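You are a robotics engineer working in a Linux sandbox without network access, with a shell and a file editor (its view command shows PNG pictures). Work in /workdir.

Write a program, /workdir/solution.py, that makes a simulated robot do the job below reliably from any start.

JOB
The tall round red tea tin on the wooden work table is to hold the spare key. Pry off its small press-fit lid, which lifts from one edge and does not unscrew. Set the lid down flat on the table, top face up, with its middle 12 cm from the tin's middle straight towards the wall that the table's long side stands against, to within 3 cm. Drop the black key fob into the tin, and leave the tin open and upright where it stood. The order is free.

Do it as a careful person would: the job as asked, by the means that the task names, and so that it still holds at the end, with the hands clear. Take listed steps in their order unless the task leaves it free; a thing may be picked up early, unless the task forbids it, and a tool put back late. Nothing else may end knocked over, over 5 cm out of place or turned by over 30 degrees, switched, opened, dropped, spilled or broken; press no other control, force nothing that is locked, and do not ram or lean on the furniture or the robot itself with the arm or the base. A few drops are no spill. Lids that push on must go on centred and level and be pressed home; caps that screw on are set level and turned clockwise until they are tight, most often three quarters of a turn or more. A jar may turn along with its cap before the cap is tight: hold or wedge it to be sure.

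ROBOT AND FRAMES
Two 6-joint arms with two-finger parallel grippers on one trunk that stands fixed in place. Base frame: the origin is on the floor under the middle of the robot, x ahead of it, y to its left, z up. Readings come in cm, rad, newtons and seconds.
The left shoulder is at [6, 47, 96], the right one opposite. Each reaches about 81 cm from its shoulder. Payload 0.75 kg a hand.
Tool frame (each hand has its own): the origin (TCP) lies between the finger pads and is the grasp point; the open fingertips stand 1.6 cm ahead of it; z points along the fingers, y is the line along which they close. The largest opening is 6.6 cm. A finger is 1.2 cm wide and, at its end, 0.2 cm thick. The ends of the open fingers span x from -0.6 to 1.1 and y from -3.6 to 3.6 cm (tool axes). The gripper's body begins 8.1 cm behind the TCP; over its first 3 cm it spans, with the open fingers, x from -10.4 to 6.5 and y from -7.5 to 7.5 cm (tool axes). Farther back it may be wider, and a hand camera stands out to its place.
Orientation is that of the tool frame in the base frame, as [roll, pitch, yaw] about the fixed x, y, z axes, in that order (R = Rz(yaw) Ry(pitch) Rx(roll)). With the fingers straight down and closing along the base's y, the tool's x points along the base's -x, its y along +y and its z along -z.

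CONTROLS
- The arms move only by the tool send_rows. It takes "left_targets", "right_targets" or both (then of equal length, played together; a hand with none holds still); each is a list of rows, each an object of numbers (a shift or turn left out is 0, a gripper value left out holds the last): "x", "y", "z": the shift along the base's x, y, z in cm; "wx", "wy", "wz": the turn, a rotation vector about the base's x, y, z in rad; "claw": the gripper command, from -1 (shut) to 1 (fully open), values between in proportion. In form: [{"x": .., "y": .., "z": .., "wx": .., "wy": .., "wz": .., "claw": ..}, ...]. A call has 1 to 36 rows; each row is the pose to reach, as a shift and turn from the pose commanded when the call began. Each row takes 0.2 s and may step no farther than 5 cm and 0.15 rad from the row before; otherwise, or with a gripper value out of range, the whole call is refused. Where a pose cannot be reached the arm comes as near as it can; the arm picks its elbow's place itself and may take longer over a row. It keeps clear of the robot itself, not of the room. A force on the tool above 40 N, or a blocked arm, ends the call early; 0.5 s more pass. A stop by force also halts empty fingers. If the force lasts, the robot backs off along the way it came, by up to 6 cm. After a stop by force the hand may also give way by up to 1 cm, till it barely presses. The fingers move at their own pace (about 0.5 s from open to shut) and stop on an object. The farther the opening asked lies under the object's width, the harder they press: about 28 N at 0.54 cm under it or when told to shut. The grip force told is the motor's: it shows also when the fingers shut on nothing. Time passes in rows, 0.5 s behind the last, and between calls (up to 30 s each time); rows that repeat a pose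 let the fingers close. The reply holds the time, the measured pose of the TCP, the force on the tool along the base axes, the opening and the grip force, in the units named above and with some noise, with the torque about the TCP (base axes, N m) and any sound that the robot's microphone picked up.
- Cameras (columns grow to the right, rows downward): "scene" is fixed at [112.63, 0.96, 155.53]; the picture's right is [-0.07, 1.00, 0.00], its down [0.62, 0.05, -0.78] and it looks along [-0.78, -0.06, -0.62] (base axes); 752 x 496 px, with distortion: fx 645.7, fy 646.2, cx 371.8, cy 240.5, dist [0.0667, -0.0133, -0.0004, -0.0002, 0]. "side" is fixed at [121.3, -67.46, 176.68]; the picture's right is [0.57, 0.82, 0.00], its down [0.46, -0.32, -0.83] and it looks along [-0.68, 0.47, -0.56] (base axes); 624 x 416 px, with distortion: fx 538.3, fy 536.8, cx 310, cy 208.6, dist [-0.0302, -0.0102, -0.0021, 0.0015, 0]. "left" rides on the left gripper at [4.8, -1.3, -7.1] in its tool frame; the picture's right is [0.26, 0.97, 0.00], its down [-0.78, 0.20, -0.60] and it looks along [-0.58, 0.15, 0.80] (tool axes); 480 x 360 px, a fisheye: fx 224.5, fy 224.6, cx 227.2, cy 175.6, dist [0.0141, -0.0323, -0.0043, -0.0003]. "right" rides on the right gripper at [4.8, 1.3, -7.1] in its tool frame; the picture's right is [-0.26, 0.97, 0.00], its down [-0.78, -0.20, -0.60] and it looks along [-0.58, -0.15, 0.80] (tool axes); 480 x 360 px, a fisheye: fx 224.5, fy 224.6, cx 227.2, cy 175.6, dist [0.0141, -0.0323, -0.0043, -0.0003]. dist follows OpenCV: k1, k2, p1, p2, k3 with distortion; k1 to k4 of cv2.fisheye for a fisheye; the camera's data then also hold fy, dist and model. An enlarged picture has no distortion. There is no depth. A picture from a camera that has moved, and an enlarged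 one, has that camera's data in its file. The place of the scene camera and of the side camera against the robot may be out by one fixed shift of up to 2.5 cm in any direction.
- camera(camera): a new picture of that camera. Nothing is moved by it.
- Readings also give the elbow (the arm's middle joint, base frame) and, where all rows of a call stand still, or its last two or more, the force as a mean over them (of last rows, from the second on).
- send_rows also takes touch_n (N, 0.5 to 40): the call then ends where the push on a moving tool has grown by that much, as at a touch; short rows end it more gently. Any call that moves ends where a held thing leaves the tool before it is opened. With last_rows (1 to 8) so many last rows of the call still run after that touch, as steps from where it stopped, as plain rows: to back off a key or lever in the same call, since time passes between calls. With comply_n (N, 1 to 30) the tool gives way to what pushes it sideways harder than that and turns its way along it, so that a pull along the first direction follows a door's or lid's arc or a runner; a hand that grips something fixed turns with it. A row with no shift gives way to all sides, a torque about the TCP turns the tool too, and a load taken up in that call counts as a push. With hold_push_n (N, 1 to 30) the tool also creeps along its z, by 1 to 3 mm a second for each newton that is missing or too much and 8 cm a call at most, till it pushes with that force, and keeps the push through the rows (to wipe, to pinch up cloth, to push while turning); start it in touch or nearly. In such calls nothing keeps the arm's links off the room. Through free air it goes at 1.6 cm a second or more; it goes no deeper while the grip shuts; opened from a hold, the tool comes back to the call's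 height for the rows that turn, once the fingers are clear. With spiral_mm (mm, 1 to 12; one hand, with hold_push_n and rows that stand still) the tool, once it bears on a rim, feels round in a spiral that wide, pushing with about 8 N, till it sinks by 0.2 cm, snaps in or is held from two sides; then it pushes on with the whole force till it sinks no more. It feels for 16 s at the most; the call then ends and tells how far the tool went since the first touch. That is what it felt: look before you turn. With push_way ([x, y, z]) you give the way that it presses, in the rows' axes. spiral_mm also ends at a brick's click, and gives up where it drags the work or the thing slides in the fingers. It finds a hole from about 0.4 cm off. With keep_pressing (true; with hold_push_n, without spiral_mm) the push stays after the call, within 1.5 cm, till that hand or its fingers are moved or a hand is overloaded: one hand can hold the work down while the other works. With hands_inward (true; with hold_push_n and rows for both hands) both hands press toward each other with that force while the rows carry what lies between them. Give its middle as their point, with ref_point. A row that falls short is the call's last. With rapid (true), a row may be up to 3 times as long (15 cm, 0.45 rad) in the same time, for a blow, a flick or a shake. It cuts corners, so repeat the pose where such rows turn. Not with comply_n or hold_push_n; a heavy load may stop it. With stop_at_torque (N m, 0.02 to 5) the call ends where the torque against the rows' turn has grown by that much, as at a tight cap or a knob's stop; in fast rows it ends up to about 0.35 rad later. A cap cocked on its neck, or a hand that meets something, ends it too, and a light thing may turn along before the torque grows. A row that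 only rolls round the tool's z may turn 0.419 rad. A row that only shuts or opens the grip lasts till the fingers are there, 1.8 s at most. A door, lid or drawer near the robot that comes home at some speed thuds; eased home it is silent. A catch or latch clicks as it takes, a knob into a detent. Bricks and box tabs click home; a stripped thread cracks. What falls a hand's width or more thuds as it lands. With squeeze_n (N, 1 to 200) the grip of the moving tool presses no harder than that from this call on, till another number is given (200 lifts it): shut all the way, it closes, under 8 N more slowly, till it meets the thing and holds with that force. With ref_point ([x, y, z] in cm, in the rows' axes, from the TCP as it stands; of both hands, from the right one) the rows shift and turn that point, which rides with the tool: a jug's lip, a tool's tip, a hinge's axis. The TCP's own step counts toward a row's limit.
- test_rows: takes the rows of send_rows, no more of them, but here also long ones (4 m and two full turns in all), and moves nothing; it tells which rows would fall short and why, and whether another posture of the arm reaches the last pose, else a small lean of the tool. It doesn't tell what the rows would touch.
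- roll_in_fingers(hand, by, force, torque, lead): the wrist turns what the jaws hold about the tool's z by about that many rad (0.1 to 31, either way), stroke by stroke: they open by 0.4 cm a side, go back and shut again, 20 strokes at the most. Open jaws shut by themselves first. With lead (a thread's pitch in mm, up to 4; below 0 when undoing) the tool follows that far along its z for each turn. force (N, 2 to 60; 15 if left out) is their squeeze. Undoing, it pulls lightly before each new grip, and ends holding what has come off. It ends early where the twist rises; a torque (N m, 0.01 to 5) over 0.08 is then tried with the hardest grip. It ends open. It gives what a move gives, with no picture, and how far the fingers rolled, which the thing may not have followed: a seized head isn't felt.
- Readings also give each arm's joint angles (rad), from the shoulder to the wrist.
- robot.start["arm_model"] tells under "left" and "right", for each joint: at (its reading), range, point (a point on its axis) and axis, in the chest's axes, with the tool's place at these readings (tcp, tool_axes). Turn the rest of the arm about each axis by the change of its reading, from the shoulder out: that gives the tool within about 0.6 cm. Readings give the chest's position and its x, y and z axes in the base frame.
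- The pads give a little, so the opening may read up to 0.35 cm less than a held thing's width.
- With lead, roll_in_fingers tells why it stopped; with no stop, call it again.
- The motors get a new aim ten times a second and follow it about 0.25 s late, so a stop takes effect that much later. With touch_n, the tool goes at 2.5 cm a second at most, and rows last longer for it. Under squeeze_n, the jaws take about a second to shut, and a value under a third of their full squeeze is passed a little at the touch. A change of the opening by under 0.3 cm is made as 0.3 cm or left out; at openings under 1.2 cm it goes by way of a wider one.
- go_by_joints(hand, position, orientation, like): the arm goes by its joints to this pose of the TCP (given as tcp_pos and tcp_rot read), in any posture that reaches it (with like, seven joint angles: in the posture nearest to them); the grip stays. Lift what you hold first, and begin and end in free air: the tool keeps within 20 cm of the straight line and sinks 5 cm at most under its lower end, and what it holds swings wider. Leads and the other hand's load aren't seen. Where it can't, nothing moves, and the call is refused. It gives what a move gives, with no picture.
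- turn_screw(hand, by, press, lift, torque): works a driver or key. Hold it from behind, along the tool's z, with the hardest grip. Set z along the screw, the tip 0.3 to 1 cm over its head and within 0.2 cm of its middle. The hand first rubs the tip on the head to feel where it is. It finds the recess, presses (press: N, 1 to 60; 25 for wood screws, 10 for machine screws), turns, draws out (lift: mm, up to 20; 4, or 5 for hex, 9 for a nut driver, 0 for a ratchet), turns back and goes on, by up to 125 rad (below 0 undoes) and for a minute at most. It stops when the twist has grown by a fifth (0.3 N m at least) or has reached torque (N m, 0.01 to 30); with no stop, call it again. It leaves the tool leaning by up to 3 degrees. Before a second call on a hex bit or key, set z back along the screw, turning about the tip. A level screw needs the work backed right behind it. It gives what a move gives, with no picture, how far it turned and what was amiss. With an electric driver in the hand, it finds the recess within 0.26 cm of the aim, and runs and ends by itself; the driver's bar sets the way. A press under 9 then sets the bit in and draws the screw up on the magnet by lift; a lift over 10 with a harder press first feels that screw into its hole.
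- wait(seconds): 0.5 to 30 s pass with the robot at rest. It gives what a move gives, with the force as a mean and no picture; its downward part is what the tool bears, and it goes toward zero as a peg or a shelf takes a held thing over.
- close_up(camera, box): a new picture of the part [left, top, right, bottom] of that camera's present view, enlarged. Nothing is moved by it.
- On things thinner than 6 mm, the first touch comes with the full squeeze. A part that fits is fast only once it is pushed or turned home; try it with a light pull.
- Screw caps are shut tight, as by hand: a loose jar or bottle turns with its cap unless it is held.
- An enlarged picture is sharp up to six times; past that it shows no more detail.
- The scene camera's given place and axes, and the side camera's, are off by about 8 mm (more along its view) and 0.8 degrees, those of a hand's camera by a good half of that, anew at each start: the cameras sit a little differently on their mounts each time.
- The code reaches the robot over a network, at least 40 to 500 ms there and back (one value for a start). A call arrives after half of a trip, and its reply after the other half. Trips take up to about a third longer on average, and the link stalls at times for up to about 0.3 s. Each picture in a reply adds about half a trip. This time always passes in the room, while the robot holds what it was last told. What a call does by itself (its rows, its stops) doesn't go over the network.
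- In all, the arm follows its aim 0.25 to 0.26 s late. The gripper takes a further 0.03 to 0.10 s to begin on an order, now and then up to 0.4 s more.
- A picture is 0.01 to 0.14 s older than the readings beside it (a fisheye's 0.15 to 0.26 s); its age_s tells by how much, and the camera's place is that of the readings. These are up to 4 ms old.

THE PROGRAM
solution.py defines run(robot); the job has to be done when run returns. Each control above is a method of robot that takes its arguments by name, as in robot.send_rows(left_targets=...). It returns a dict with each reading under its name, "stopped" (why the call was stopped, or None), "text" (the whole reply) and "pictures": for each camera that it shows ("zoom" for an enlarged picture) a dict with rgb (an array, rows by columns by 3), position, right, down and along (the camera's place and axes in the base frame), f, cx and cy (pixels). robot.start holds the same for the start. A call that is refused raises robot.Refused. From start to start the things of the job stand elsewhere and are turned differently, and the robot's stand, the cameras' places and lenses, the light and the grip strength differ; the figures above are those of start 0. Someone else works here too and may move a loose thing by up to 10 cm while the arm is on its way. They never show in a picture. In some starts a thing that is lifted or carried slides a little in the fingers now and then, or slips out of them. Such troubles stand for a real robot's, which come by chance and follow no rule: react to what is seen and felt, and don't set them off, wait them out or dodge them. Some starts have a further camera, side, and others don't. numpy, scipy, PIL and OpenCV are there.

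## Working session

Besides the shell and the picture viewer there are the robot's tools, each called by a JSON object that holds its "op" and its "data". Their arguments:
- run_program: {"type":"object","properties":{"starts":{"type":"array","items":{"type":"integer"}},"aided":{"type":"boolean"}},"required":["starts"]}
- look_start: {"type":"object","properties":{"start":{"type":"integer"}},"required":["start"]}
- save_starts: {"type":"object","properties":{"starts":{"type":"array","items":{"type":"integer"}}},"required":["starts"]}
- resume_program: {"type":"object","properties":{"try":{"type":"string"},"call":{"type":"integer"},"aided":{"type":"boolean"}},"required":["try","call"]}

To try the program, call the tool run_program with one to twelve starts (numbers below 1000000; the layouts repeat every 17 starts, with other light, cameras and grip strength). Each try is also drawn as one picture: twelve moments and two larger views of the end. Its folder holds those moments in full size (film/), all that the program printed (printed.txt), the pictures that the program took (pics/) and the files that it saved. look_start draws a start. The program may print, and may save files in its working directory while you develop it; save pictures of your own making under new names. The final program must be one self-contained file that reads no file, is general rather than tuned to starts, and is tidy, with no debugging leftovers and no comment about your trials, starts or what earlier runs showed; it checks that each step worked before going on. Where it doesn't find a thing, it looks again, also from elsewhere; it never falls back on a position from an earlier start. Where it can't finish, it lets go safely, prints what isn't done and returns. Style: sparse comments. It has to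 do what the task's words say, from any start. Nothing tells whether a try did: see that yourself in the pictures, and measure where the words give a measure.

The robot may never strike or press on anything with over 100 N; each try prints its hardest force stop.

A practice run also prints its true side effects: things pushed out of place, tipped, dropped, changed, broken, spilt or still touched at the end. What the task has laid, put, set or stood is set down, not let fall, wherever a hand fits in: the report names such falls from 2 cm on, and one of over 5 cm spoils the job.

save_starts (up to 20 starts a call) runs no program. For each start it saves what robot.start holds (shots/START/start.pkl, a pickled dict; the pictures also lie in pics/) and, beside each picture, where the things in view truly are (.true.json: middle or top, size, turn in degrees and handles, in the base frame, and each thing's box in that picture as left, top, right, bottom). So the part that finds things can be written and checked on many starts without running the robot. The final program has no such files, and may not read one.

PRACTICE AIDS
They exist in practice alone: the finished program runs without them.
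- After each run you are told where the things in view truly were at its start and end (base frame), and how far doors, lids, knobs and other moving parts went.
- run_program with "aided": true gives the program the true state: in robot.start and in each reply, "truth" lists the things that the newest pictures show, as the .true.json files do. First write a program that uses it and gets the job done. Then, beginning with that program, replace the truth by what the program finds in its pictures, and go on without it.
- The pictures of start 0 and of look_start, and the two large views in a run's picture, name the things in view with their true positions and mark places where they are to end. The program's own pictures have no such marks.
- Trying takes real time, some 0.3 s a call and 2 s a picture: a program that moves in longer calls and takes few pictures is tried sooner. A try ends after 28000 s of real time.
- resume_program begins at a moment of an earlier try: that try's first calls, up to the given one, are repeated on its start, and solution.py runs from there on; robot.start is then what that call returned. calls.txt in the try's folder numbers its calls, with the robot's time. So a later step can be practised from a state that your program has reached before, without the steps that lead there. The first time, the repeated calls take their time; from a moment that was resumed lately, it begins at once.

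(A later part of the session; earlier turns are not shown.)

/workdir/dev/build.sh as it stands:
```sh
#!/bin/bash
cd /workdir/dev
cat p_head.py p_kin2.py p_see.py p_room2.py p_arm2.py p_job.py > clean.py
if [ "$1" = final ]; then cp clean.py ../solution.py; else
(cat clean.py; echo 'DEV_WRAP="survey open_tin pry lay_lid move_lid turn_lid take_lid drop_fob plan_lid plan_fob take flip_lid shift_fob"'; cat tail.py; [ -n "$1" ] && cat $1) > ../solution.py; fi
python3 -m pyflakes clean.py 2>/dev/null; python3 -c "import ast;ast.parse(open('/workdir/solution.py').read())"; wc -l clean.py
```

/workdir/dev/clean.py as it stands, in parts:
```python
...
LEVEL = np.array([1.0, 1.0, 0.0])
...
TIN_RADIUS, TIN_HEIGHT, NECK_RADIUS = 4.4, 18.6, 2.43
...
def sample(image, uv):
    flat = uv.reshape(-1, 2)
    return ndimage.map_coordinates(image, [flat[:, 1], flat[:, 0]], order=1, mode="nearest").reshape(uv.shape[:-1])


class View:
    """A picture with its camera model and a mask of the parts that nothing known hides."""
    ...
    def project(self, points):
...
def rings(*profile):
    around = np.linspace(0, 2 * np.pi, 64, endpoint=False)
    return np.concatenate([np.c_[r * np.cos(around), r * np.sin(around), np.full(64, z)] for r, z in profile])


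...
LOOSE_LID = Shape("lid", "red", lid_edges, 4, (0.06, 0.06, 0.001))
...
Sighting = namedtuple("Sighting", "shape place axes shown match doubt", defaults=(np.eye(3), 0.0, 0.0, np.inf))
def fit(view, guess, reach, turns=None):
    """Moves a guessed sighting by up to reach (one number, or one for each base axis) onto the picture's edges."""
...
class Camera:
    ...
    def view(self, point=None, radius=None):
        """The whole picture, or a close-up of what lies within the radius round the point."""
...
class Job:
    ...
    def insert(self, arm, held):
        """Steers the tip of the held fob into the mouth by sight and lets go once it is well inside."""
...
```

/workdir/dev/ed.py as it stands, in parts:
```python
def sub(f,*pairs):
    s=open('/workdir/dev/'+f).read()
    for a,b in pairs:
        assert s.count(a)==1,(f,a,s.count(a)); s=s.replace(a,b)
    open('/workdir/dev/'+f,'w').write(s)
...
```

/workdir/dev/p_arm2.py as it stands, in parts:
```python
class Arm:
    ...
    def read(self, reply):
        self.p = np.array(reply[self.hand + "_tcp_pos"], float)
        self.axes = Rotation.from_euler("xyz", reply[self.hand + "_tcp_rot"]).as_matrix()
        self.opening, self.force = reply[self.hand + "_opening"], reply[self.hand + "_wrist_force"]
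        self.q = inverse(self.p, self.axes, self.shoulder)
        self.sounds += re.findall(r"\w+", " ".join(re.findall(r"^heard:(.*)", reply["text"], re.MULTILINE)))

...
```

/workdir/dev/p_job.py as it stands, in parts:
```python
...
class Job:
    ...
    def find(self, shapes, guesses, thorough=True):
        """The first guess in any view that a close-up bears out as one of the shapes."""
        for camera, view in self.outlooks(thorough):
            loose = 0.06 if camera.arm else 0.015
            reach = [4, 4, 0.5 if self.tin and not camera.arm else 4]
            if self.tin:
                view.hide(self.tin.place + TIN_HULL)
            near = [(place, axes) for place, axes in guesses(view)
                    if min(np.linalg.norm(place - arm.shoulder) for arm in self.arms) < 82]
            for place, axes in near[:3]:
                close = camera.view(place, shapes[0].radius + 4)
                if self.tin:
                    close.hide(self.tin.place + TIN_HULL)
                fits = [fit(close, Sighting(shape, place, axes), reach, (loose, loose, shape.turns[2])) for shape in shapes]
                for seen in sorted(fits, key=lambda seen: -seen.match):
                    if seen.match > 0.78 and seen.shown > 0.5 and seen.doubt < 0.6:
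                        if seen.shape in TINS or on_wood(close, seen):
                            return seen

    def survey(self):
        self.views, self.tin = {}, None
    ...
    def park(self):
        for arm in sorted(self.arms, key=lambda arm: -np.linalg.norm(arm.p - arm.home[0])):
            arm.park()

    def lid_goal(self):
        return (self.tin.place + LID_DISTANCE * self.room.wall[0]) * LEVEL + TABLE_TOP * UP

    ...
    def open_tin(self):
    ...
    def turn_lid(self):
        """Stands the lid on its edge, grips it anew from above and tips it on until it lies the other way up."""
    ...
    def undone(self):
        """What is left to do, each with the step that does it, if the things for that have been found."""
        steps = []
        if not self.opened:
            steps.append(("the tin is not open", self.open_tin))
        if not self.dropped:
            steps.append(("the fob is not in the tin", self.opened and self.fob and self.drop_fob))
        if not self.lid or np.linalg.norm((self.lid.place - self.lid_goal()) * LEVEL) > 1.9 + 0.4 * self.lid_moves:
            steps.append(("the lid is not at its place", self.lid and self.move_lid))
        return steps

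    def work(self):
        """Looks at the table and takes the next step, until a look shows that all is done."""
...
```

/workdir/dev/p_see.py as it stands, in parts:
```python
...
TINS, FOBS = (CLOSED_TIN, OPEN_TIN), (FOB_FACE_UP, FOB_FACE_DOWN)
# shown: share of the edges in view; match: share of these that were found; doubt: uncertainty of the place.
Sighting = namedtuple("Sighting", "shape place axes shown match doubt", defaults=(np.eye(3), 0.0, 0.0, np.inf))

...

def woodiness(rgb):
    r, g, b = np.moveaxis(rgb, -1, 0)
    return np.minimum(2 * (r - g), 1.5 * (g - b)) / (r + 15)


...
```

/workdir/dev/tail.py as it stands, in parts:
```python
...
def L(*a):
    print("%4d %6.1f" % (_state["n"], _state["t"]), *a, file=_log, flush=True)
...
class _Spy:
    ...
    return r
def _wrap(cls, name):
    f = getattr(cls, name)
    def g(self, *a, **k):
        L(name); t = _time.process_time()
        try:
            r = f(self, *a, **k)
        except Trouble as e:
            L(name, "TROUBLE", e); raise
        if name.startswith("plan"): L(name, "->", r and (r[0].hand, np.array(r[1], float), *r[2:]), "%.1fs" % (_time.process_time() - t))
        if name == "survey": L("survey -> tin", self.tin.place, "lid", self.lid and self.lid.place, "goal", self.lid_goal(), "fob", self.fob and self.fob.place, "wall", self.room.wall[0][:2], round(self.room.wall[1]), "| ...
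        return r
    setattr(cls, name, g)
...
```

View /workdir/pics/t.png

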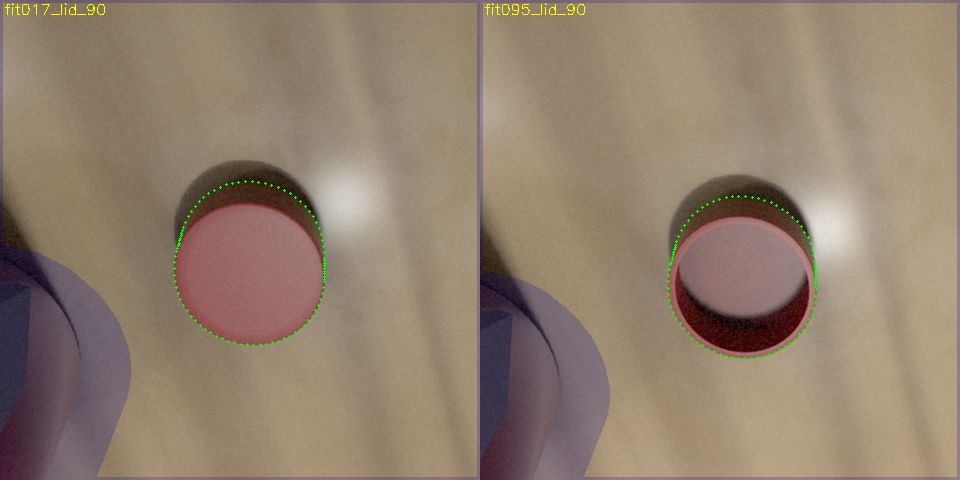

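```bash
cd /workdir/dev; cat > hol.py <<'E'
import sys,glob,re,json,os
sys.path.insert(0,'/workdir/dev')
from clean import *
from PIL import Image
def load(f):
    j=json.load(open(f[:-4]+'.json')); j['rgb']=np.array(Image.open(f).convert('RGB')); return View(j)
def hollowness(view, lid):
    floor = lid.place + rings((NECK_RADIUS, -0.9))
    ray = view.origin - floor
    at_top = floor + ray * 2.0 / ray[:, 2:]
    border = floor[np.linalg.norm((at_top - lid.place) * LEVEL, axis=1) < 2.1]
    if len(border)<5: return np.nan,0
    uv = view.project(lid.place + (border - lid.place) * [[[0.8, 0.8, 1]], [[1.2, 1.2, 1]]])
    inner, outer = sample(view.dark, uv)
    return np.median(outer-inner), len(border)
if __name__=='__main__':
  for d in sorted(glob.glob('/workdir/runs/*')):
    if not os.path.exists(d+'/log.txt') or os.path.basename(d)[:3]<sys.argv[1]: continue
    out=[]
    for l in open(d+'/log.txt'):
        m=re.match(r'\s*(\d+)\s+\S+\s+fit lid \[([^\]]*)\].* m (\S+)',l)
        if m and float(m[3])>.7:
            f='%s/pics/%03d_zoom.png'%(d,int(m[1]))
            if not os.path.exists(f): out.append('?');continue
            v=load(f); s=fit(v,Sighting(LOOSE_LID,np.array(m[2].split(),float)),[4,4,1])
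            out.append('%s:%.2f(%d)%s'%(m[1],*hollowness(v,s),'h' if np.linalg.norm(v.origin-s.place)<50 else ''))
    print(os.path.basename(d),*out)
E
python3 hol.py 016; cat /workdir/runs/020_start53/pics/173_zoom.json; python3 - <<'E'
import sys; sys.path.insert(0,'/workdir/dev')
from hol import *
for n in (83,173):
    v=load('/workdir/runs/020_start53/pics/%03d_zoom.png'%n); s=fit(v,Sighting(LOOSE_LID,np.array([41,23.5,79.])),4); print(s.match,hollowness(v,s))
E
```

```text
016_start18 ? ? 116:0.00(21) ? 120:0.00(22) ? ? ? 172:0.00(21) ? ? ? ? ?
016_start21 ? ?
016_start23 ? ? ? ? 141:nan(0) 158:nan(0) ? 184:0.00(21) 200:0.00(19) ? ?
016_start24 ? ? ?
016_start25 ? ?
016_start26 ? ?
016_start27 ? ?
016_start28 ? ?
017_start29 ? ?
017_start30 ? ?
017_start31 ? ?
017_start32 ? ?
017_start33 ? ? ? ? ? ? ? ?
017_start36 ? ? ?
017_start40 ? ?
017_start41 ? ? 125:0.00(21)h
018_start42 ? ?
018_start43 ? ?
018_start44 ? ? 131:-0.15(23)h
018_start45 ? ?
018_start46 ? ? 116:nan(0)h ? ? 232:nan(0)h ? 314:0.00(19) 318:nan(0)h 320:nan(0)h ? ? 357:-0.06(20) ? ?
018_start47 ? ?
018_start48 ? ?
018_start49 ? ? ? ?
018_start50 ? ? ? ?
018_start51 ? ?
018_start52 ? ?
018_start53 ? ?
019_start46
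020_start53 ? ? ? ? 95:-0.00(24)h
{"position": [28.46, 31.16, 115.14], "right": [0.3104, 0.9507, 0.001], "down": [0.7599, -0.2487, 0.6006], "along": [0.5712, -0.1857, -0.7995], "f": 994.8, "cx": 363.6, "cy": 571.5, "age_s": 0.202}0.0 (np.float32(-0.0004994273), 24)
0.9044943820224719 (np.float32(0.12233198), 23)
```

```bash
cd /workdir; ls runs/018_start53/pics | tr '\n' ' '; echo; grep -n "pic\|fit lid" runs/018_start53/log.txt | cut -c1-100 | head -40; head -30 runs/018_start53/calls.txt
```

```text
000_left.json 000_left.png 000_right.json 000_right.png 000_scene.json 000_scene.png 000_side.json 000_side.png 002_scene.json 002_scene.png 003_scene.json 003_scene.png 004_zoom.json 004_zoom.png 005_zoom.json 005_zoom.png 006_scene.json 006_scene.png 007_side.json 007_side.png 008_zoom.json 008_zoom.png 009_side.json 009_side.png 010_left.json 010_left.png 011_left.json 011_left.png 012_right.json 012_right.png 013_right.json 013_right.png 014_zoom.json 014_zoom.png 018_zoom.json 018_zoom.png 021_zoom.json 021_zoom.png 023_zoom.json 023_zoom.png 039_zoom.json 039_zoom.png 059_scene.json 059_scene.png 060_zoom.json 060_zoom.png 061_zoom.json 061_zoom.png 062_scene.json 062_scene.png 063_zoom.json 063_zoom.png 064_zoom.json 064_zoom.png 068_zoom.json 068_zoom.png 070_zoom.json 070_zoom.png 072_zoom.json 072_zoom.png 077_zoom.json 077_zoom.png 087_zoom.json 087_zoom.png 093_zoom.json 093_zoom.png 095_zoom.json 095_zoom.png 097_zoom.json 097_zoom.png 100_zoom.json 100_zoom.png 102_zoom.json 102_zoom.png 117_scene.json 117_scene.png 118_zoom.json 118_zoom.png 119_zoom.json 119_zoom.png 120_scene.json 120_scene.png 121_zoom.json 121_zoom.png 122_zoom.json 122_zoom.png 123_zoom.json 123_zoom.png 124_zoom.json 124_zoom.png 125_zoom.json 125_zoom.png 126_side.json 126_side.png 127_zoom.json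 127_zoom.png 
3:   2    3.2   pic camera {'camera': 'scene'} T[42.1, 12.1, 87.3] y-180 t0 L[42.1, 12.1, 95.9] y-18
4:   3    3.2   pic camera {'camera': 'scene'} T[42.1, 12.1, 87.3] y-180 t0 L[42.1, 12.1, 95.9] y-18
5:   4    3.2   pic close_up {'camera': 'scene', 'box': [442, 229, 558, 345]} T[42.1, 12.1, 87.3] y-
8:   5    3.2   pic close_up {'camera': 'scene', 'box': [442, 231, 559, 347]} T[42.1, 12.1, 87.3] y-
10:   6    3.2   pic camera {'camera': 'scene'} T[42.1, 12.1, 87.3] y-180 t0 L[42.1, 12.1, 95.9] y-1
11:   7    3.2   pic camera {'camera': 'side'} T[42.1, 12.1, 87.3] y-180 t0 L[42.1, 12.1, 95.9] y-18
12:   8    3.2   pic close_up {'camera': 'side', 'box': [282, 201, 417, 337]} T[42.1, 12.1, 87.3] y-
14:   9    3.2   pic camera {'camera': 'side'} T[42.1, 12.1, 87.3] y-180 t0 L[42.1, 12.1, 95.9] y-18
15:  10    3.2   pic camera {'camera': 'left'} T[42.1, 12.1, 87.3] y-180 t0 L[42.1, 12.1, 95.9] y-18
17:  11    3.2   pic camera {'camera': 'left'} T[42.1, 12.1, 87.3] y-180 t0 L[42.1, 12.1, 95.9] y-18
18:  12    3.2   pic camera {'camera': 'right'} T[42.1, 12.1, 87.3] y-180 t0 L[42.1, 12.1, 95.9] y-1
20:  13    3.2   pic camera {'camera': 'right'} T[42.1, 12.1, 87.3] y-180 t0 L[42.1, 12.1, 95.9] y-1
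21:  14    3.2   pic close_up {'camera': 'scene', 'box': [362, 317, 451, 406]} T[42.1, 12.1, 87.3] y
32:  17   14.0   pic close_up {'camera': 'left', 'box': [81, 0, 370, 247]} T[42.1, 12.1, 87.3] y-180
36:  20   16.5   pic close_up {'camera': 'left', 'box': [99, 4, 353, 258]} T[42.1, 12.1, 87.3] y-180
39:  22   18.0   pic close_up {'camera': 'left', 'box': [77, 13, 377, 313]} T[42.1, 12.1, 87.3] y-18
54:  35   31.5   pic close_up {'camera': 'left', 'box': [105, 0, 365, 217]} T[42.1, 12.1, 87.3] y-17
73:  51   55.3   pic camera {'camera': 'scene'} T[42.1, 12.1, 87.3] y-179 t0 L[41.7, 24.1, 79.1] y16
74:  52   55.3   pic close_up {'camera': 'scene', 'box': [447, 232, 564, 350]} T[42.1, 12.1, 87.3] y
77:  53   55.3   pic close_up {'camera': 'scene', 'box': [460, 235, 577, 353]} T[42.1, 12.1, 87.3] y
79:  54   55.3   pic camera {'camera': 'scene'} T[42.1, 12.1, 87.3] y-179 t0 L[41.7, 24.1, 79.1] y16
80:  55   55.3   pic close_up {'camera': 'scene', 'box': [502, 301, 576, 375]} T[42.1, 12.1, 87.3] y
81:  55   55.3   fit lid [41.11 24.21 78.78] moved [-0.01  0.07 -0.32] up [-0.    0.02  1.  ] s 1.00
83:  56   55.3   pic close_up {'camera': 'scene', 'box': [361, 317, 450, 406]} T[42.1, 12.1, 87.3] y
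94:  59   66.3   pic close_up {'camera': 'left', 'box': [113, 0, 331, 213]} T[42.1, 12.1, 87.3] y-17
98:  61   68.5   pic close_up {'camera': 'left', 'box': [138, 40, 307, 209]} T[42.1, 12.1, 87.3] y-1
101:  63   70.0   pic close_up {'camera': 'left', 'box': [118, 45, 324, 251]} T[42.1, 12.1, 87.3] y-
106:  67   72.8   pic close_up {'camera': 'left', 'box': [122, 50, 325, 253]} T[42.1, 12.1, 87.3] y-
116:  76   81.1   pic close_up {'camera': 'left', 'box': [93, 39, 346, 292]} T[42.1, 12.1, 87.3] y-1
121:  80   94.6   pic close_up {'camera': 'left', 'box': [75, 81, 332, 338]} T[42.1, 12.1, 87.3] y-1
125:  82   96.2   pic close_up {'camera': 'left', 'box': [74, 78, 332, 335]} T[42.1, 12.1, 87.3] y-1
129:  84   98.0   pic close_up {'camera': 'left', 'box': [72, 72, 337, 337]} T[42.1, 12.1, 87.3] y-1
133:  86   99.9   pic close_up {'camera': 'left', 'box': [67, 59, 347, 339]} T[42.1, 12.1, 87.3] y-1
137:  88  101.5   pic close_up {'camera': 'left', 'box': [63, 47, 355, 339]} T[42.1, 12.1, 87.3] y-1
153: 101  121.4   pic camera {'camera': 'scene'} T[42.1, 12.1, 87.3] y-179 t0 L[41.7, 24.1, 79.1] y1
154: 102  121.4   pic close_up {'camera': 'scene', 'box': [447, 232, 564, 350]} T[42.1, 12.1, 87.3] 
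157: 103  121.4   pic close_up {'camera': 'scene', 'box': [442, 229, 559, 346]} T[42.1, 12.1, 87.3] 
159: 104  121.4   pic camera {'camera': 'scene'} T[42.1, 12.1, 87.3] y-179 t0 L[41.7, 24.1, 79.1] y1
160: 105  121.4   pic close_up {'camera': 'scene', 'box': [502, 301, 576, 375]} T[42.1, 12.1, 87.3] 
161: 105  121.4   fit lid [41.11 24.2  78.78] moved [-0.    0.06 -0.32] up [-0.    0.02  1.  ] s 1.0
1 3.2 s send_rows
2 3.3 s camera
3 3.5 s camera
4 3.7 s close_up
5 4.0 s close_up
6 4.3 s camera
7 4.5 s camera
8 4.6 s close_up
9 5.0 s camera
10 5.2 s camera
11 5.4 s camera
12 5.5 s camera
13 5.8 s camera
14 6.7 s close_up
15 13.2 s send_rows
16 14.0 s send_rows
17 14.2 s close_up
18 15.7 s send_rows
19 16.5 s send_rows
20 16.6 s close_up
21 18.0 s send_rows
22 18.1 s close_up
23 19.7 s send_rows
24 20.5 s send_rows
25 21.3 s send_rows
26 22.3 s send_rows
27 23.3 s send_rows
28 24.3 s send_rows
29 25.4 s send_rows
30 26.4 s send_rows
```

```bash
cd /workdir/dev; python3 - <<'E'
s=open('hol.py').read()
s=s.replace("""    out=[]
    for l in open(d+'/log.txt'):
""","""    out=[]; zs=sorted(glob.glob(d+'/pics/*_zoom.png')); k=-1
    for l in open(d+'/log.txt'):
        k+='pic close_up' in l
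""").replace("f='%s/pics/%03d_zoom.png'%(d,int(m[1]))","f=zs[k]").replace("[4,4,1])","[4,4,1] if np.linalg.norm(v.origin-np.array(m[2].split(),float))>50 else 2)")
open('hol.py','w').write(s)
E
python3 hol.py 015
```

```text
015_start21
016_start18 52:-0.00(22)h 108:0.00(22)h 116:0.00(23)h 118:-0.00(23)h 120:-0.00(24)h 158:0.00(22)h 166:-0.00(23)h 169:-0.00(23)h 172:0.00(23)h 208:-0.00(22)h 216:0.00(23)h 218:-0.00(23)h 220:-0.00(23)h 255:-0.00(22)h
016_start21 49:0.00(21) 101:0.00(21)
016_start23 54:0.00(19) 98:0.00(19) 110:-0.00(21) 125:-0.00(21) 141:-0.00(21) 158:0.00(19) 170:-0.00(21) 184:-0.00(21) 200:-0.00(21) 219:0.00(19) 233:-0.00(21)
016_start24 47:0.00(21) 92:0.00(21) 126:0.00(21)
016_start25 53:0.00(22) 101:0.00(22)
016_start26 66:-0.00(21) 128:-0.00(21)
016_start27 74:0.00(20) 130:0.00(20)
016_start28 58:0.01(17) 114:0.00(17)
017_start29 66:0.00(20) 115:0.00(20)
017_start30 54:0.00(22) 99:0.00(22)
017_start31 54:0.00(18) 104:-0.00(18)
017_start32 55:0.00(18) 99:0.00(18)
017_start33 56:0.01(22) 61:0.00(22)h 88:0.01(22) 93:0.00(22)h 116:0.00(22) 121:0.00(22)h 166:0.00(22) 171:0.00(22)h
017_start36 53:0.00(19) 179:0.00(19) 243:0.00(19)
017_start40 61:0.00(22) 109:0.01(22)
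017_start41 53:0.00(17) 79:0.00(17) 125:0.00(17)
018_start42 54:0.00(22) 102:-0.00(22)
018_start43 54:-0.00(21) 100:-0.00(21)
018_start44 49:-0.00(22) 88:0.00(22) 131:0.00(22)
018_start45 58:0.00(22) 108:0.00(22)
018_start46 49:0.00(19) 90:0.00(19) 116:-0.00(19) 154:0.00(19) 194:0.00(19) 232:0.00(19) 272:0.00(19) 314:0.00(19) 318:-0.00(23)h 320:-0.00(22)h 322:0.01(23)h 352:-0.02(20) 357:-0.00(22)h 364:-0.02(20) 369:-0.00(22)h
018_start47 54:0.00(20) 103:0.00(20)
018_start48 55:0.00(19) 100:0.00(19)
018_start49 53:0.00(15) 56:0.01(22) 99:0.00(15) 102:0.00(22)
018_start50 64:0.01(22) 69:0.00(22)h 115:0.00(22) 120:0.00(21)h
018_start51 70:0.00(20) 123:0.00(20)
018_start52 66:0.00(20) 111:0.00(20)
018_start53 55:0.00(19) 105:0.00(19)
019_start46
020_start53 17:0.01(23)h 37:0.00(8)h 39:nan(0)h 41:nan(0)h 95:0.12(23)h
```

```bash
cd /workdir/dev; cat ed.py; python3 - <<'E'
from ed import *
sub('p_see.py',
('''Sighting = namedtuple("Sighting", "shape place axes shown match doubt", defaults=(np.eye(3), 0.0, 0.0, np.inf))''',
'''Sighting = namedtuple("Sighting", "shape place axes shown match doubt upturned", defaults=(np.eye(3), 0, 0, np.inf, False))'''),
('''def woodiness(rgb):''','''def upturned(view, lid):
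    """Whether the lid lies hollow side up, so that its floor shows against its inner wall."""
    floor = rings((NECK_RADIUS, -0.9))
    rays = view.origin - lid.place - floor
    floor = floor[np.linalg.norm((floor + 2 * rays / rays[:, 2:]) * LEVEL, axis=1) < 2.1]
    inner, outer = (sample(view.dark, view.project(lid.place + floor * [k, k, 1])) for k in (0.8, 1.2))
    return len(floor) > 5 and abs(np.median(outer - inner)) > 0.04


def woodiness(rgb):'''))
sub('p_job.py',
('''                            return seen

    def survey''','''                            return seen._replace(upturned=seen.shape is LOOSE_LID and upturned(close, seen))

    def survey'''),
('''        if not self.lid or np.linalg.norm((self.lid.place - self.lid_goal()) * LEVEL) > 1.9 + 0.4 * self.lid_moves:
            steps.append(("the lid is not at its place", self.lid and self.move_lid))
''','''        if not self.lid or np.linalg.norm((self.lid.place - self.lid_goal()) * LEVEL) > 1.9 + 0.4 * self.lid_moves:
            steps.append(("the lid is not at its place", self.lid and self.move_lid))
        if self.lid and self.lid.upturned:
            steps.append(("the lid is not top face up", self.turn_lid))
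'''))
s=open('tail.py').read()
s=s.replace("def _wrap(",'''_up0 = upturned
def upturned(view, lid):
    floor = rings((NECK_RADIUS, -0.9))
    rays = view.origin - lid.place - floor
    floor = floor[np.linalg.norm((floor + 2 * rays / rays[:, 2:]) * LEVEL, axis=1) < 2.1]
    inner, outer = (sample(view.dark, view.project(lid.place + floor * [k, k, 1])) for k in (0.8, 1.2))
    r = _up0(view, lid); L("  fit upturned", r, len(floor), len(floor) and np.median(outer - inner))
    return r
def _wrap(''')
open('tail.py','w').write(s)
E
cat > x.py <<'E'

def run(robot):
    j=Job(_Spy(robot))
    j.survey(); j.open_tin(); j.park(); j.survey()
    try:
        j.turn_lid(); j.park()
    except Trouble as e: print("exp", e)
    L("EXPERIMENT: flipped")
    for c in j.fixed:
        s=fit(c.view(j.lid.place,8),j.lid,[4,4,.5]); upturned(c.view(j.lid.place,8),s)
    j.dropped=True
    j.find0=j.find
    j.find=lambda shapes,g,thorough=True: None if shapes is FOBS else j.find0(shapes,g,thorough)
    j.work()
E
./build.sh x.py
```

```text
def sub(f,*pairs):
    s=open('/workdir/dev/'+f).read()
    for a,b in pairs:
        assert s.count(a)==1,(f,a,s.count(a)); s=s.replace(a,b)
    open('/workdir/dev/'+f,'w').write(s)
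def between(f,a,b,new):
    s=open('/workdir/dev/'+f).read()
    assert s.count(a)==1,(a,s.count(a)); i=s.index(a); k=s.index(b,i) if b else len(s)
    open('/workdir/dev/'+f,'w').write(s[:i]+new+s[k:])
1079 clean.py
```

{"op": "run_program", "data": {"starts": [54,55,56,57,58,59], "aided": true}}

```text
start 54: the program ran to its end; ended at 68 s after 67 calls; force stops 0; side effects: none; picture: runs/021_start54/film.png
truly, at the start (base frame, cm): round red tea caddy middle [35.7, 21.2, 87.3], turned -180.0 degrees; round red tea caddy lid middle [35.7, 21.2, 95.9], turned -180.0 degrees; work table top [100.0, 35.5, 78.0], turned -180.0 degrees; key fob middle [37.8, 7.8, 78.7], turned 70.0 degrees
truly, at the end (base frame, cm): round red tea caddy middle [35.5, 21.3, 87.3], turned -179.0 degrees; round red tea caddy lid middle [36.0, 34.6, 79.1], turned -164.0 degrees; work table top [100.0, 35.5, 78.0], turned -180.0 degrees; key fob middle [37.8, 7.8, 78.7], turned 70.0 degrees
truly, parts that move: bristles turns from -50 (shut) to 50 (open) degrees: -0.9 at the start, -0.9 to -0.9 on the way, -0.9 at the end; bristles turns from -50 (shut) to 50 (open) degrees: -0.9 at the start, -0.9 to -0.9 on the way, -0.9 at the end; bristles turns from -50 (shut) to 50 (open) degrees: 0 at the start, 0 to 0 on the way, 0 at the end; bristles turns from -50 (shut) to 50 (open) degrees: 0 at the start, 0 to 0 on the way, 0 at the end; bristles turns from -50 (shut) to 50 (open) degrees: -0.9 at the start, -0.9 to -0.9 on the way, -0.9 at the end; bristles turns from -50 (shut) to 50 (open) degrees: 0 at the start, 0 to 0 on the way, 0 at the end; bristles turns from -50 (shut) to 50 (open) degrees: -0.9 at the start, -0.9 to -0.9 on the way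, -0.9 at the end; bristles turns from -50 (shut) to 50 (open) degrees: 0 at the start, 0 to 0 on the way, 0 at the end
exp what lies there is not the lid
Done.

start 55: the program ran to its end; ended at 276 s after 245 calls; force stops 0; side effects: none; picture: runs/021_start55/film.png
truly, at the start (base frame, cm): round red tea caddy middle [59.6, 22.3, 87.3], turned -180.0 degrees; round red tea caddy lid middle [59.6, 22.3, 95.9], turned -180.0 degrees; work table top [100.0, 40.5, 78.0], turned -180.0 degrees; key fob middle [37.3, 1.6, 78.7], turned 44.0 degrees
truly, at the end (base frame, cm): round red tea caddy middle [59.8, 22.2, 87.3], turned -178.0 degrees; round red tea caddy lid middle [59.8, 33.8, 79.1], turned 170.0 degrees; work table top [100.0, 40.5, 78.0], turned -180.0 degrees; key fob middle [37.3, 1.6, 78.7], turned 44.0 degrees
truly, parts that move: bristles turns from -50 (shut) to 50 (open) degrees: -0.9 at the start, -24.3 to -0.9 on the way, -24.3 at the end; bristles turns from -50 (shut) to 50 (open) degrees: 0 at the start, 0 to 0 on the way, 0 at the end; bristles turns from -50 (shut) to 50 (open) degrees: -0.9 at the start, -16.2 to -0.9 on the way, -16.2 at the end; bristles turns from -50 (shut) to 50 (open) degrees: 0 at the start, 0 to 0 on the way, 0 at the end; bristles turns from -50 (shut) to 50 (open) degrees: -0.9 at the start, -1 to -0.9 on the way, -1 at the end; bristles turns from -50 (shut) to 50 (open) degrees: 0 at the start, 0 to 0 on the way, 0 at the end; left work table drawer slides from 0 (shut) to 330 (open) mm: 0 at the start, 0 to 0 on the way, 0 at the end; bristles turns from -50 (shut) to 50 (open) degrees: -3.4 at the start, -20.6 to -0.7 on the way, -20.6 at the end
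Done.

start 56: the program ran to its end; ended at 315 s after 297 calls; force stops 0; side effects: none; picture: runs/021_start56/film.png
truly, at the start (base frame, cm): round red tea caddy middle [52.7, 9.2, 87.3], turned -180.0 degrees; round red tea caddy lid middle [52.7, 9.2, 95.9], turned -180.0 degrees; work table top [105.0, 35.5, 78.0], turned -180.0 degrees; key fob middle [48.5, -0.5, 78.7], turned 17.0 degrees; round caddy top [52.7, 9.2, 78.4], turned -180.0 degrees
truly, at the end (base frame, cm): round red tea caddy middle [52.2, 9.5, 87.3], turned 180.0 degrees; round red tea caddy lid middle [52.1, 21.6, 79.1], turned 121.0 degrees; work table top [105.0, 35.5, 78.0], turned -180.0 degrees; key fob middle [48.5, -0.5, 78.7], turned 17.0 degrees; round caddy top [52.2, 9.5, 78.4], turned 180.0 degrees
truly, parts that move: bristles turns from -50 (shut) to 50 (open) degrees: -0.9 at the start, -0.9 to -0.9 on the way, -0.9 at the end; bristles turns from -50 (shut) to 50 (open) degrees: 0 at the start, 0 to 0 on the way, 0 at the end; bristles turns from -50 (shut) to 50 (open) degrees: -0.9 at the start, -0.9 to -0.9 on the way, -0.9 at the end; bristles turns from -50 (shut) to 50 (open) degrees: 0 at the start, 0 to 0 on the way, 0 at the end; bristles turns from -50 (shut) to 50 (open) degrees: -0.9 at the start, -0.9 to -0.9 on the way, -0.9 at the end; left work table drawer slides from 0 (shut) to 330 (open) mm: 0 at the start, 0 to 0 on the way, 0 at the end; bristles turns from -50 (shut) to 50 (open) degrees: -0.9 at the start, -0.9 to -0.9 on the way, -0.9 at the end
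Done.

start 57: the program ran to its end; ended at 125 s after 116 calls; force stops 0; side effects: none; picture: runs/021_start57/film.png
truly, at the start (base frame, cm): round red tea caddy middle [32.6, 23.3, 87.3], turned -180.0 degrees; round red tea caddy lid middle [32.6, 23.3, 95.9], turned -180.0 degrees; work table top [100.0, 35.5, 78.0], turned -180.0 degrees; key fob middle [28.4, 13.3, 78.7], turned 144.0 degrees; bristles middle [60.6, 48.1, 81.0], turned to -0.9 degrees (shut -50.0, open 50.0); bristles middle [60.6, 42.4, 81.0], turned to -0.9 degrees (shut -50.0, open 50.0); bristles middle [60.6, 53.9, 81.0], turned to -0.9 degrees (shut -50.0, open 50.0); bristles middle [60.6, 48.1, 79.0], turned to 0.0 degrees (shut -50.0, open 50.0); bristles middle [60.6, 42.4, 79.0], turned to 0.0 degrees (shut -50.0, open 50.0); bristles middle [60.6, 59.6, 81.0], turned to -0.9 degrees (shut -50.0, open 50.0); bristles middle [60.6, 53.9, 79.0], turned to 0.0 degrees (shut -50.0, open 50.0)
truly, at the end (base frame, cm): round red tea caddy middle [32.7, 23.1, 87.3], turned -178.0 degrees; round red tea caddy lid middle [32.6, 36.1, 79.1], turned -96.0 degrees; work table top [100.0, 35.5, 78.0], turned -180.0 degrees; key fob middle [28.4, 13.3, 78.7], turned 144.0 degrees
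truly, parts that move: bristles turns from -50 (shut) to 50 (open) degrees: -0.9 at the start, -0.9 to -0.9 on the way, -0.9 at the end; bristles turns from -50 (shut) to 50 (open) degrees: -0.9 at the start, -0.9 to -0.9 on the way, -0.9 at the end; bristles turns from -50 (shut) to 50 (open) degrees: -0.9 at the start, -0.9 to -0.9 on the way, -0.9 at the end; bristles turns from -50 (shut) to 50 (open) degrees: 0 at the start, 0 to 0 on the way, 0 at the end; bristles turns from -50 (shut) to 50 (open) degrees: 0 at the start, 0 to 0 on the way, 0 at the end; bristles turns from -50 (shut) to 50 (open) degrees: -0.9 at the start, -0.9 to -0.9 on the way, -0.9 at the end; bristles turns from -50 (shut) to 50 (open) degrees: 0 at the start, 0 to 0 on the way, 0 at the end; bristles turns from -50 (shut) to 50 (open) degrees: 0 at the start, 0 to 0 on the way, 0 at the end
Done.

start 58: the program ran to its end; ended at 81 s after 61 calls; force stops 0; side effects: none; picture: runs/021_start58/film.png
truly, at the start (base frame, cm): round red tea caddy middle [33.9, 31.2, 87.3], turned -180.0 degrees; round red tea caddy lid middle [33.9, 31.2, 95.9], turned -180.0 degrees; work table top [100.0, 35.5, 78.0], turned -180.0 degrees; key fob middle [28.6, 11.8, 78.7], turned -126.0 degrees
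truly, at the end (base frame, cm): round red tea caddy middle [34.0, 30.8, 87.3], turned -177.0 degrees; round red tea caddy lid middle [33.9, 42.9, 79.1], turned -146.0 degrees; work table top [100.0, 35.5, 78.0], turned -180.0 degrees; key fob middle [28.6, 11.8, 78.7], turned -126.0 degrees
truly, parts that move: bristles turns from -50 (shut) to 50 (open) degrees: -0.9 at the start, -0.9 to -0.9 on the way, -0.9 at the end; bristles turns from -50 (shut) to 50 (open) degrees: -0.9 at the start, -0.9 to -0.9 on the way, -0.9 at the end; bristles turns from -50 (shut) to 50 (open) degrees: 0 at the start, 0 to 0 on the way, 0 at the end; bristles turns from -50 (shut) to 50 (open) degrees: -0.9 at the start, -0.9 to -0.9 on the way, -0.9 at the end; bristles turns from -50 (shut) to 50 (open) degrees: 0 at the start, 0 to 0 on the way, 0 at the end; bristles turns from -50 (shut) to 50 (open) degrees: 0 at the start, 0 to 0 on the way, 0 at the end; bristles turns from -50 (shut) to 50 (open) degrees: -0.9 at the start, -0.9 to -0.9 on the way, -0.9 at the end; bristles turns from -50 (shut) to 50 (open) degrees: 0 at the start, 0 to 0 on the way, 0 at the end
exp neither arm can take the lid to its place
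Done.

start 59: the program ran to its end; ended at 105 s after 73 calls; force stops 0; side effects: none; picture: runs/021_start59/film.png
truly, at the start (base frame, cm): round red tea caddy middle [38.7, 19.1, 87.3], turned -180.0 degrees; round red tea caddy lid middle [38.7, 19.1, 95.9], turned -180.0 degrees; work table top [100.0, 35.5, 78.0], turned -180.0 degrees; key fob middle [44.2, 6.6, 78.7], turned 111.0 degrees; round caddy top [38.7, 19.1, 78.4], turned -180.0 degrees
truly, at the end (base frame, cm): round red tea caddy middle [39.0, 19.0, 87.3], turned -179.0 degrees; round red tea caddy lid middle [39.6, 30.7, 79.1], turned 165.0 degrees; work table top [100.0, 35.5, 78.0], turned -180.0 degrees; key fob middle [44.2, 6.6, 78.7], turned 111.0 degrees; round caddy top [39.0, 19.0, 78.4], turned -179.0 degrees
truly, parts that move: bristles turns from -50 (shut) to 50 (open) degrees: -0.9 at the start, -0.9 to -0.9 on the way, -0.9 at the end; bristles turns from -50 (shut) to 50 (open) degrees: -0.9 at the start, -0.9 to -0.9 on the way, -0.9 at the end; bristles turns from -50 (shut) to 50 (open) degrees: 0 at the start, 0 to 0 on the way, 0 at the end; bristles turns from -50 (shut) to 50 (open) degrees: 0 at the start, 0 to 0 on the way, 0 at the end; bristles turns from -50 (shut) to 50 (open) degrees: -0.9 at the start, -0.9 to -0.9 on the way, -0.9 at the end; bristles turns from -50 (shut) to 50 (open) degrees: 0 at the start, 0 to 0 on the way, 0 at the end; bristles turns from -50 (shut) to 50 (open) degrees: -0.9 at the start, -0.9 to -0.9 on the way, -0.9 at the end; left work table drawer slides from 0 (shut) to 330 (open) mm: 0 at the start, 0 to 0 on the way, 0 at the end
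exp what lies there is not the lid
Done.
```

```bash
cd /workdir; for s in 54 55 56 57 58 59; do echo == $s; grep -E "upturned|TROUBLE|EXPERI|plan_lid ->|wood False|survey ->|turn_lid|move_lid" runs/021_start$s/log.txt | cut -c1-220; done; ls runs/021_start54/*lid* runs/021_start59/*lid*
```

```text
== 54
  14    5.3 survey -> tin [35.99 22.5  96.6 ] lid False goal [36.03 34.5  78.  ] fob [37.56  7.9  78.41] wall [0. 1.] 66 | T[35.7, 21.2, 87.3] y-180 t0 L[35.7, 21.2, 95.9] y-180 t0 F[37.8, 7.8, 78.7] y70 t0
  14    5.3 plan_lid -> ('left', array([-2.09,  0.5 ,  0.  ]), array([36.03, 34.5 , 78.  ]), np.float64(-1.832595714594046)) 0.8s
  50   47.5   fit upturned False 21 -0.00076806545
  51   47.5 survey -> tin [35.43 22.13 96.6 ] lid [35.78 35.61 78.74] goal [35.47 34.13 78.  ] fob [37.19  7.47 78.4 ] wall [0. 1.] 66 | T[35.5, 21.3, 87.3] y-179 t0 L[36.0, 34.6, 79.1] y-164 t0 F[37.8, 7.8, 78.7] y70 t0
  51   47.5 turn_lid
  51   47.5 plan_lid -> ('left', array([-1.57,  0.8 ,  0.  ]), array([35.78, 35.61, 78.  ]), np.float64(-2.356194490192345)) 0.5s
  55   57.9   fit wood False 64 [-0.07  0.05  0.24]
  55   57.9 take TROUBLE what lies there is not the lid
  55   57.9 take_lid TROUBLE what lies there is not the lid
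  55   57.9 turn_lid TROUBLE what lies there is not the lid
  55   57.9 EXPERIMENT: flipped
  57   57.9   fit upturned False 21 0.0019239187
  59   57.9   fit upturned False 22 0.0050874352
  67   66.2   fit upturned False 21 0.0023617744
  67   66.2 survey -> tin [35.43 22.13 96.6 ] lid [35.78 35.61 78.73] goal [35.47 34.13 78.  ] fob None wall [0. 1.] 66 | T[35.5, 21.3, 87.3] y-179 t0 L[36.0, 34.6, 79.1] y-164 t0 F[37.8, 7.8, 78.7] y70 t0
== 55
  14    7.9 survey -> tin [60.33 23.15 96.6 ] lid False goal [60.39 35.15 78.  ] fob [36.56  1.53 78.58] wall [0.01 1.  ] 67 | T[59.6, 22.3, 87.3] y-180 t0 L[59.6, 22.3, 95.9] y-180 t0 F[37.3, 1.6, 78.7] y44 t0
  14    7.9 plan_lid -> ('left', array([-0.79,  0.5 ,  0.  ]), array([60.39, 35.15, 78.  ]), np.float64(-1.3089969389957472)) 0.3s
  55   53.4   fit upturned False 21 0.0019515753
  56   53.4 survey -> tin [59.81 22.26 96.6 ] lid [59.85 34.3  78.69] goal [59.88 34.26 78.  ] fob [35.89  0.72 78.57] wall [0.01 1.  ] 67 | T[59.8, 22.2, 87.3] y-178 t0 L[60.0, 34.2, 79.1] y153 t0 F[37.3, 1.6, 78.7] y44
  56   53.4 turn_lid
  56   53.4 plan_lid -> ('left', array([-1.57,  0.8 ,  0.  ]), array([59.85, 34.3 , 78.  ]), np.float64(-1.5707963267948966)) 0.4s
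 108  125.5 EXPERIMENT: flipped
 110  125.5   fit upturned True 22 0.16912884
 112  125.5   fit upturned True 7 -0.14507723
 117  125.5   fit upturned True 22 0.16805577
 117  125.5 survey -> tin [59.83 22.25 96.6 ] lid [61.2  36.25 78.83] goal [59.89 34.25 78.  ] fob None wall [0.01 1.  ] 67 | T[59.8, 22.2, 87.3] y-178 t0 L[61.3, 36.2, 79.1] y17 t180 F[37.3, 1.6, 78.7] y44 t0
 117  125.5 move_lid
 117  125.5 plan_lid -> ('left', array([-1.31,  0.5 ,  0.  ]), array([59.89, 34.25, 78.  ]), np.float64(-1.3089969389957472)) 0.2s
 155  167.4   fit upturned True 21 0.16773415
 155  167.4 survey -> tin [59.81 22.26 96.6 ] lid [59.58 34.38 78.85] goal [59.87 34.26 78.  ] fob None wall [0.01 1.  ] 67 | T[59.8, 22.2, 87.3] y-178 t0 L[59.7, 34.3, 79.1] y17 t180 F[37.3, 1.6, 78.7] y44 t0
 155  167.4 turn_lid
 155  167.4 plan_lid -> ('left', array([-1.57,  0.8 ,  0.  ]), array([59.58, 34.38, 78.  ]), np.float64(-1.5707963267948966)) 0.5s
 210  236.8   fit upturned False 22 0.0026273727
 210  236.8 survey -> tin [59.81 22.26 96.6 ] lid [58.61 36.67 78.71] goal [59.87 34.26 78.  ] fob None wall [0.01 1.  ] 67 | T[59.8, 22.2, 87.3] y-178 t0 L[58.7, 36.5, 79.1] y169 t0 F[37.3, 1.6, 78.7] y44 t0
 210  236.8 move_lid
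 210  236.8 plan_lid -> ('left', array([-1.31,  0.5 ,  0.  ]), array([59.87, 34.26, 78.  ]), np.float64(-1.3089969389957472)) 0.3s
 245  274.2   fit upturned False 21 0.0021715164
 245  274.2 survey -> tin [59.8  22.27 96.6 ] lid [59.65 33.98 78.7 ] goal [59.86 34.27 78.  ] fob None wall [0.01 1.  ] 67 | T[59.8, 22.2, 87.3] y-178 t0 L[59.8, 33.8, 79.1] y170 t0 F[37.3, 1.6, 78.7] y44 t0
== 56
  15    8.9 survey -> tin [49.93  9.09 96.6 ] lid False goal [49.87 21.09 78.  ] fob [44.47 -1.06 78.71] wall [-0.  1.] 64 | T[52.7, 9.2, 87.3] y-180 t0 L[52.7, 9.2, 95.9] y-180 t0 F[48.5, -0.5, 78.7] y17 t0
  15    8.9 plan_lid -> ('left', array([-1.31,  0.5 ,  0.  ]), array([49.87, 21.09, 78.  ]), np.float64(-1.832595714594046)) 0.2s
 100   92.4   fit upturned False 21 0.0065000057
 101   92.4 survey -> tin [52.06  9.42 96.6 ] lid [52.   21.04 78.73] goal [52.01 21.42 78.  ] fob [47.13 -0.97 78.71] wall [-0.  1.] 64 | T[52.2, 9.5, 87.3] y180 t0 L[52.6, 21.0, 79.1] y152 t0 F[48.5, -0.5, 78.7] y17 t0
 101   92.4 turn_lid
 101   92.4 plan_lid -> ('left', array([-1.57,  0.8 ,  0.  ]), array([52.01, 21.42, 78.  ]), np.float64(-1.5707963267948966)) 0.4s
 153  162.1 EXPERIMENT: flipped
 155  162.1   fit upturned True 22 0.14123076
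 157  162.1   fit upturned True 16 0.21387535
 162  162.1   fit upturned True 22 0.14395577
 162  162.1 survey -> tin [52.06  9.42 96.6 ] lid [50.74 24.64 78.84] goal [52.01 21.42 78.  ] fob None wall [-0.  1.] 64 | T[52.2, 9.5, 87.3] y180 t0 L[51.3, 24.6, 79.1] y70 t180 F[48.5, -0.5, 78.7] y17 t0
 162  162.1 move_lid
 162  162.1 plan_lid -> ('left', array([-1.83,  0.5 ,  0.  ]), array([52.01, 21.42, 78.  ]), np.float64(-1.832595714594046)) 0.5s
 200  203.7   fit upturned True 21 0.15544415
 200  203.7 survey -> tin [52.05  9.42 96.6 ] lid [51.69 21.55 78.79] goal [52.   21.42 78.  ] fob None wall [-0.  1.] 64 | T[52.2, 9.5, 87.3] y180 t0 L[52.3, 21.5, 79.1] y70 t180 F[48.5, -0.5, 78.7] y17 t0
 200  203.7 turn_lid
 200  203.7 plan_lid -> ('left', array([-1.57,  0.8 ,  0.  ]), array([51.69, 21.55, 78.  ]), np.float64(-1.5707963267948966)) 0.8s
 260  275.0   fit upturned False 22 0.0058678985
 260  275.0 survey -> tin [52.05  9.41 96.6 ] lid [51.26 23.93 78.73] goal [52.   21.41 78.  ] fob None wall [-0.  1.] 64 | T[52.2, 9.5, 87.3] y180 t0 L[51.9, 23.9, 79.1] y120 t0 F[48.5, -0.5, 78.7] y17 t0
 260  275.0 move_lid
 260  275.0 plan_lid -> ('left', array([-1.83,  0.5 ,  0.  ]), array([52.  , 21.41, 78.  ]), np.float64(-1.832595714594046)) 0.4s
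 297  313.6   fit upturned False 21 0.004048705
 297  313.6 survey -> tin [52.05  9.42 96.6 ] lid [51.55 21.65 78.74] goal [52.   21.42 78.  ] fob None wall [-0.  1.] 64 | T[52.2, 9.5, 87.3] y180 t0 L[52.1, 21.6, 79.1] y121 t0 F[48.5, -0.5, 78.7] y17 t0
== 57
  14    5.7 survey -> tin [32.63 21.69 96.6 ] lid False goal [32.53 33.69 78.  ] fob [29.68 10.71 78.59] wall [-0.01  1.  ] 60 | T[32.6, 23.3, 87.3] y-180 t0 L[32.6, 23.3, 95.9] y-180 t0 F[28.4, 13.3, 78.7] y144 t0
  14    5.7 plan_lid -> ('left', array([-2.09,  0.5 ,  0.  ]), array([32.53, 33.69, 78.  ]), np.float64(-1.832595714594046)) 0.4s
  54   52.0   fit upturned False 22 -0.004131317
  55   52.0 survey -> tin [32.77 22.69 96.6 ] lid [32.32 34.62 78.77] goal [32.68 34.69 78.  ] fob [29.76 11.89 78.58] wall [-0.01  1.  ] 60 | T[32.7, 23.1, 87.3] y-178 t0 L[32.2, 35.1, 79.1] y-164 t0 F[28.4, 13.3, 78.7]
  55   52.0 turn_lid
  55   52.0 plan_lid -> ('left', array([-2.09,  0.8 ,  0.  ]), array([32.68, 34.69, 78.  ]), np.float64(-2.356194490192345)) 0.8s
 107  122.5 EXPERIMENT: flipped
 109  122.5   fit upturned False 21 0.022172451
 111  122.5   fit upturned True 21 0.13492787
 116  122.5   fit upturned False 21 0.024500728
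 116  122.5 survey -> tin [32.76 22.69 96.6 ] lid [32.71 35.65 78.83] goal [32.66 34.69 78.  ] fob None wall [-0.01  1.  ] 60 | T[32.7, 23.1, 87.3] y-178 t0 L[32.6, 36.1, 79.1] y-96 t180 F[28.4, 13.3, 78.7] y144 t0
== 58
  14   13.6 survey -> tin [33.37 29.9  96.6 ] lid False goal [33.44 41.9  78.  ] fob [28.61 11.46 78.6 ] wall [0.01 1.  ] 62 | T[33.9, 31.2, 87.3] y-180 t0 L[33.9, 31.2, 95.9] y-180 t0 F[28.6, 11.8, 78.7] y-126 t0
  14   13.6 plan_lid -> ('left', array([-2.09,  0.5 ,  0.  ]), array([33.44, 41.9 , 78.  ]), np.float64(-1.5707963267948966)) 0.5s
  51   67.6   fit upturned False 18 0.0051965714
  52   67.6 survey -> tin [34.14 30.73 96.6 ] lid [33.76 42.99 78.64] goal [34.21 42.73 78.  ] fob [29.24 12.66 78.6 ] wall [0.01 1.  ] 62 | T[34.0, 30.8, 87.3] y-177 t0 L[33.9, 42.9, 79.1] y-146 t0 F[28.6, 11.8, 78.7] y
  52   67.6 turn_lid
  52   67.6 plan_lid TROUBLE neither arm can take the lid to its place
  52   67.6 take_lid TROUBLE neither arm can take the lid to its place
  52   67.6 turn_lid TROUBLE neither arm can take the lid to its place
  52   67.6 EXPERIMENT: flipped
  54   67.6   fit upturned False 18 0.004993081
  56   67.6   fit upturned False 21 0.0070232153
  61   67.6   fit upturned False 18 0.002223134
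  61   67.6 survey -> tin [34.15 30.72 96.6 ] lid [33.74 43.01 78.61] goal [34.21 42.72 78.  ] fob None wall [0.01 1.  ] 62 | T[34.0, 30.8, 87.3] y-177 t0 L[33.9, 42.9, 79.1] y-146 t0 F[28.6, 11.8, 78.7] y-126 t0
== 59
  14   13.2 survey -> tin [41.94 18.77 96.6 ] lid False goal [42.02 30.77 78.  ] fob [48.02  5.01 78.66] wall [0.01 1.  ] 63 | T[38.7, 19.1, 87.3] y-180 t0 L[38.7, 19.1, 95.9] y-180 t0 F[44.2, 6.6, 78.7] y111 t0
  14   13.2 plan_lid -> ('left', array([-1.83,  0.5 ,  0.  ]), array([42.02, 30.77, 78.  ]), np.float64(-2.0943951023931953)) 0.5s
  56   73.2   fit upturned False 20 0.0016445518
  57   73.2 survey -> tin [39.28 19.02 96.6 ] lid [39.75 31.07 78.72] goal [39.36 31.02 78.  ] fob [45.07  5.42 78.65] wall [0.01 1.  ] 63 | T[39.0, 19.0, 87.3] y-179 t0 L[39.6, 30.7, 79.1] y165 t0 F[44.2, 6.6, 78.7] y11
  57   73.2 turn_lid
  57   73.2 plan_lid -> ('left', array([-1.83,  0.8 ,  0.  ]), array([39.36, 31.02, 78.  ]), np.float64(-2.356194490192345)) 0.5s
  61   88.2   fit wood False 64 [-0.03  0.06  0.26]
  61   88.2 take TROUBLE what lies there is not the lid
  61   88.2 take_lid TROUBLE what lies there is not the lid
  61   88.2 turn_lid TROUBLE what lies there is not the lid
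  61   88.2 EXPERIMENT: flipped
  63   88.2   fit upturned False 20 0.0017371774
  65   88.2   fit upturned False 21 -0.00081169605
  73  100.6   fit upturned False 20 -0.00043821335
  73  100.6 survey -> tin [39.29 19.01 96.6 ] lid [39.76 31.06 78.71] goal [39.36 31.01 78.  ] fob None wall [0.01 1.  ] 63 | T[39.0, 19.0, 87.3] y-179 t0 L[39.6, 30.7, 79.1] y165 t0 F[44.2, 6.6, 78.7] y111 t0
runs/021_start54/fit050_lid_98.jpg
runs/021_start54/fit055_lid_95.jpg
runs/021_start54/fit056_lid_97.jpg
runs/021_start54/fit058_lid_95.jpg
runs/021_start54/fit067_lid_98.jpg
runs/021_start59/fit056_lid_92.jpg
runs/021_start59/fit061_lid_91.jpg
runs/021_start59/fit062_lid_90.jpg
runs/021_start59/fit064_lid_78.jpg
runs/021_start59/fit073_lid_95.jpg
```

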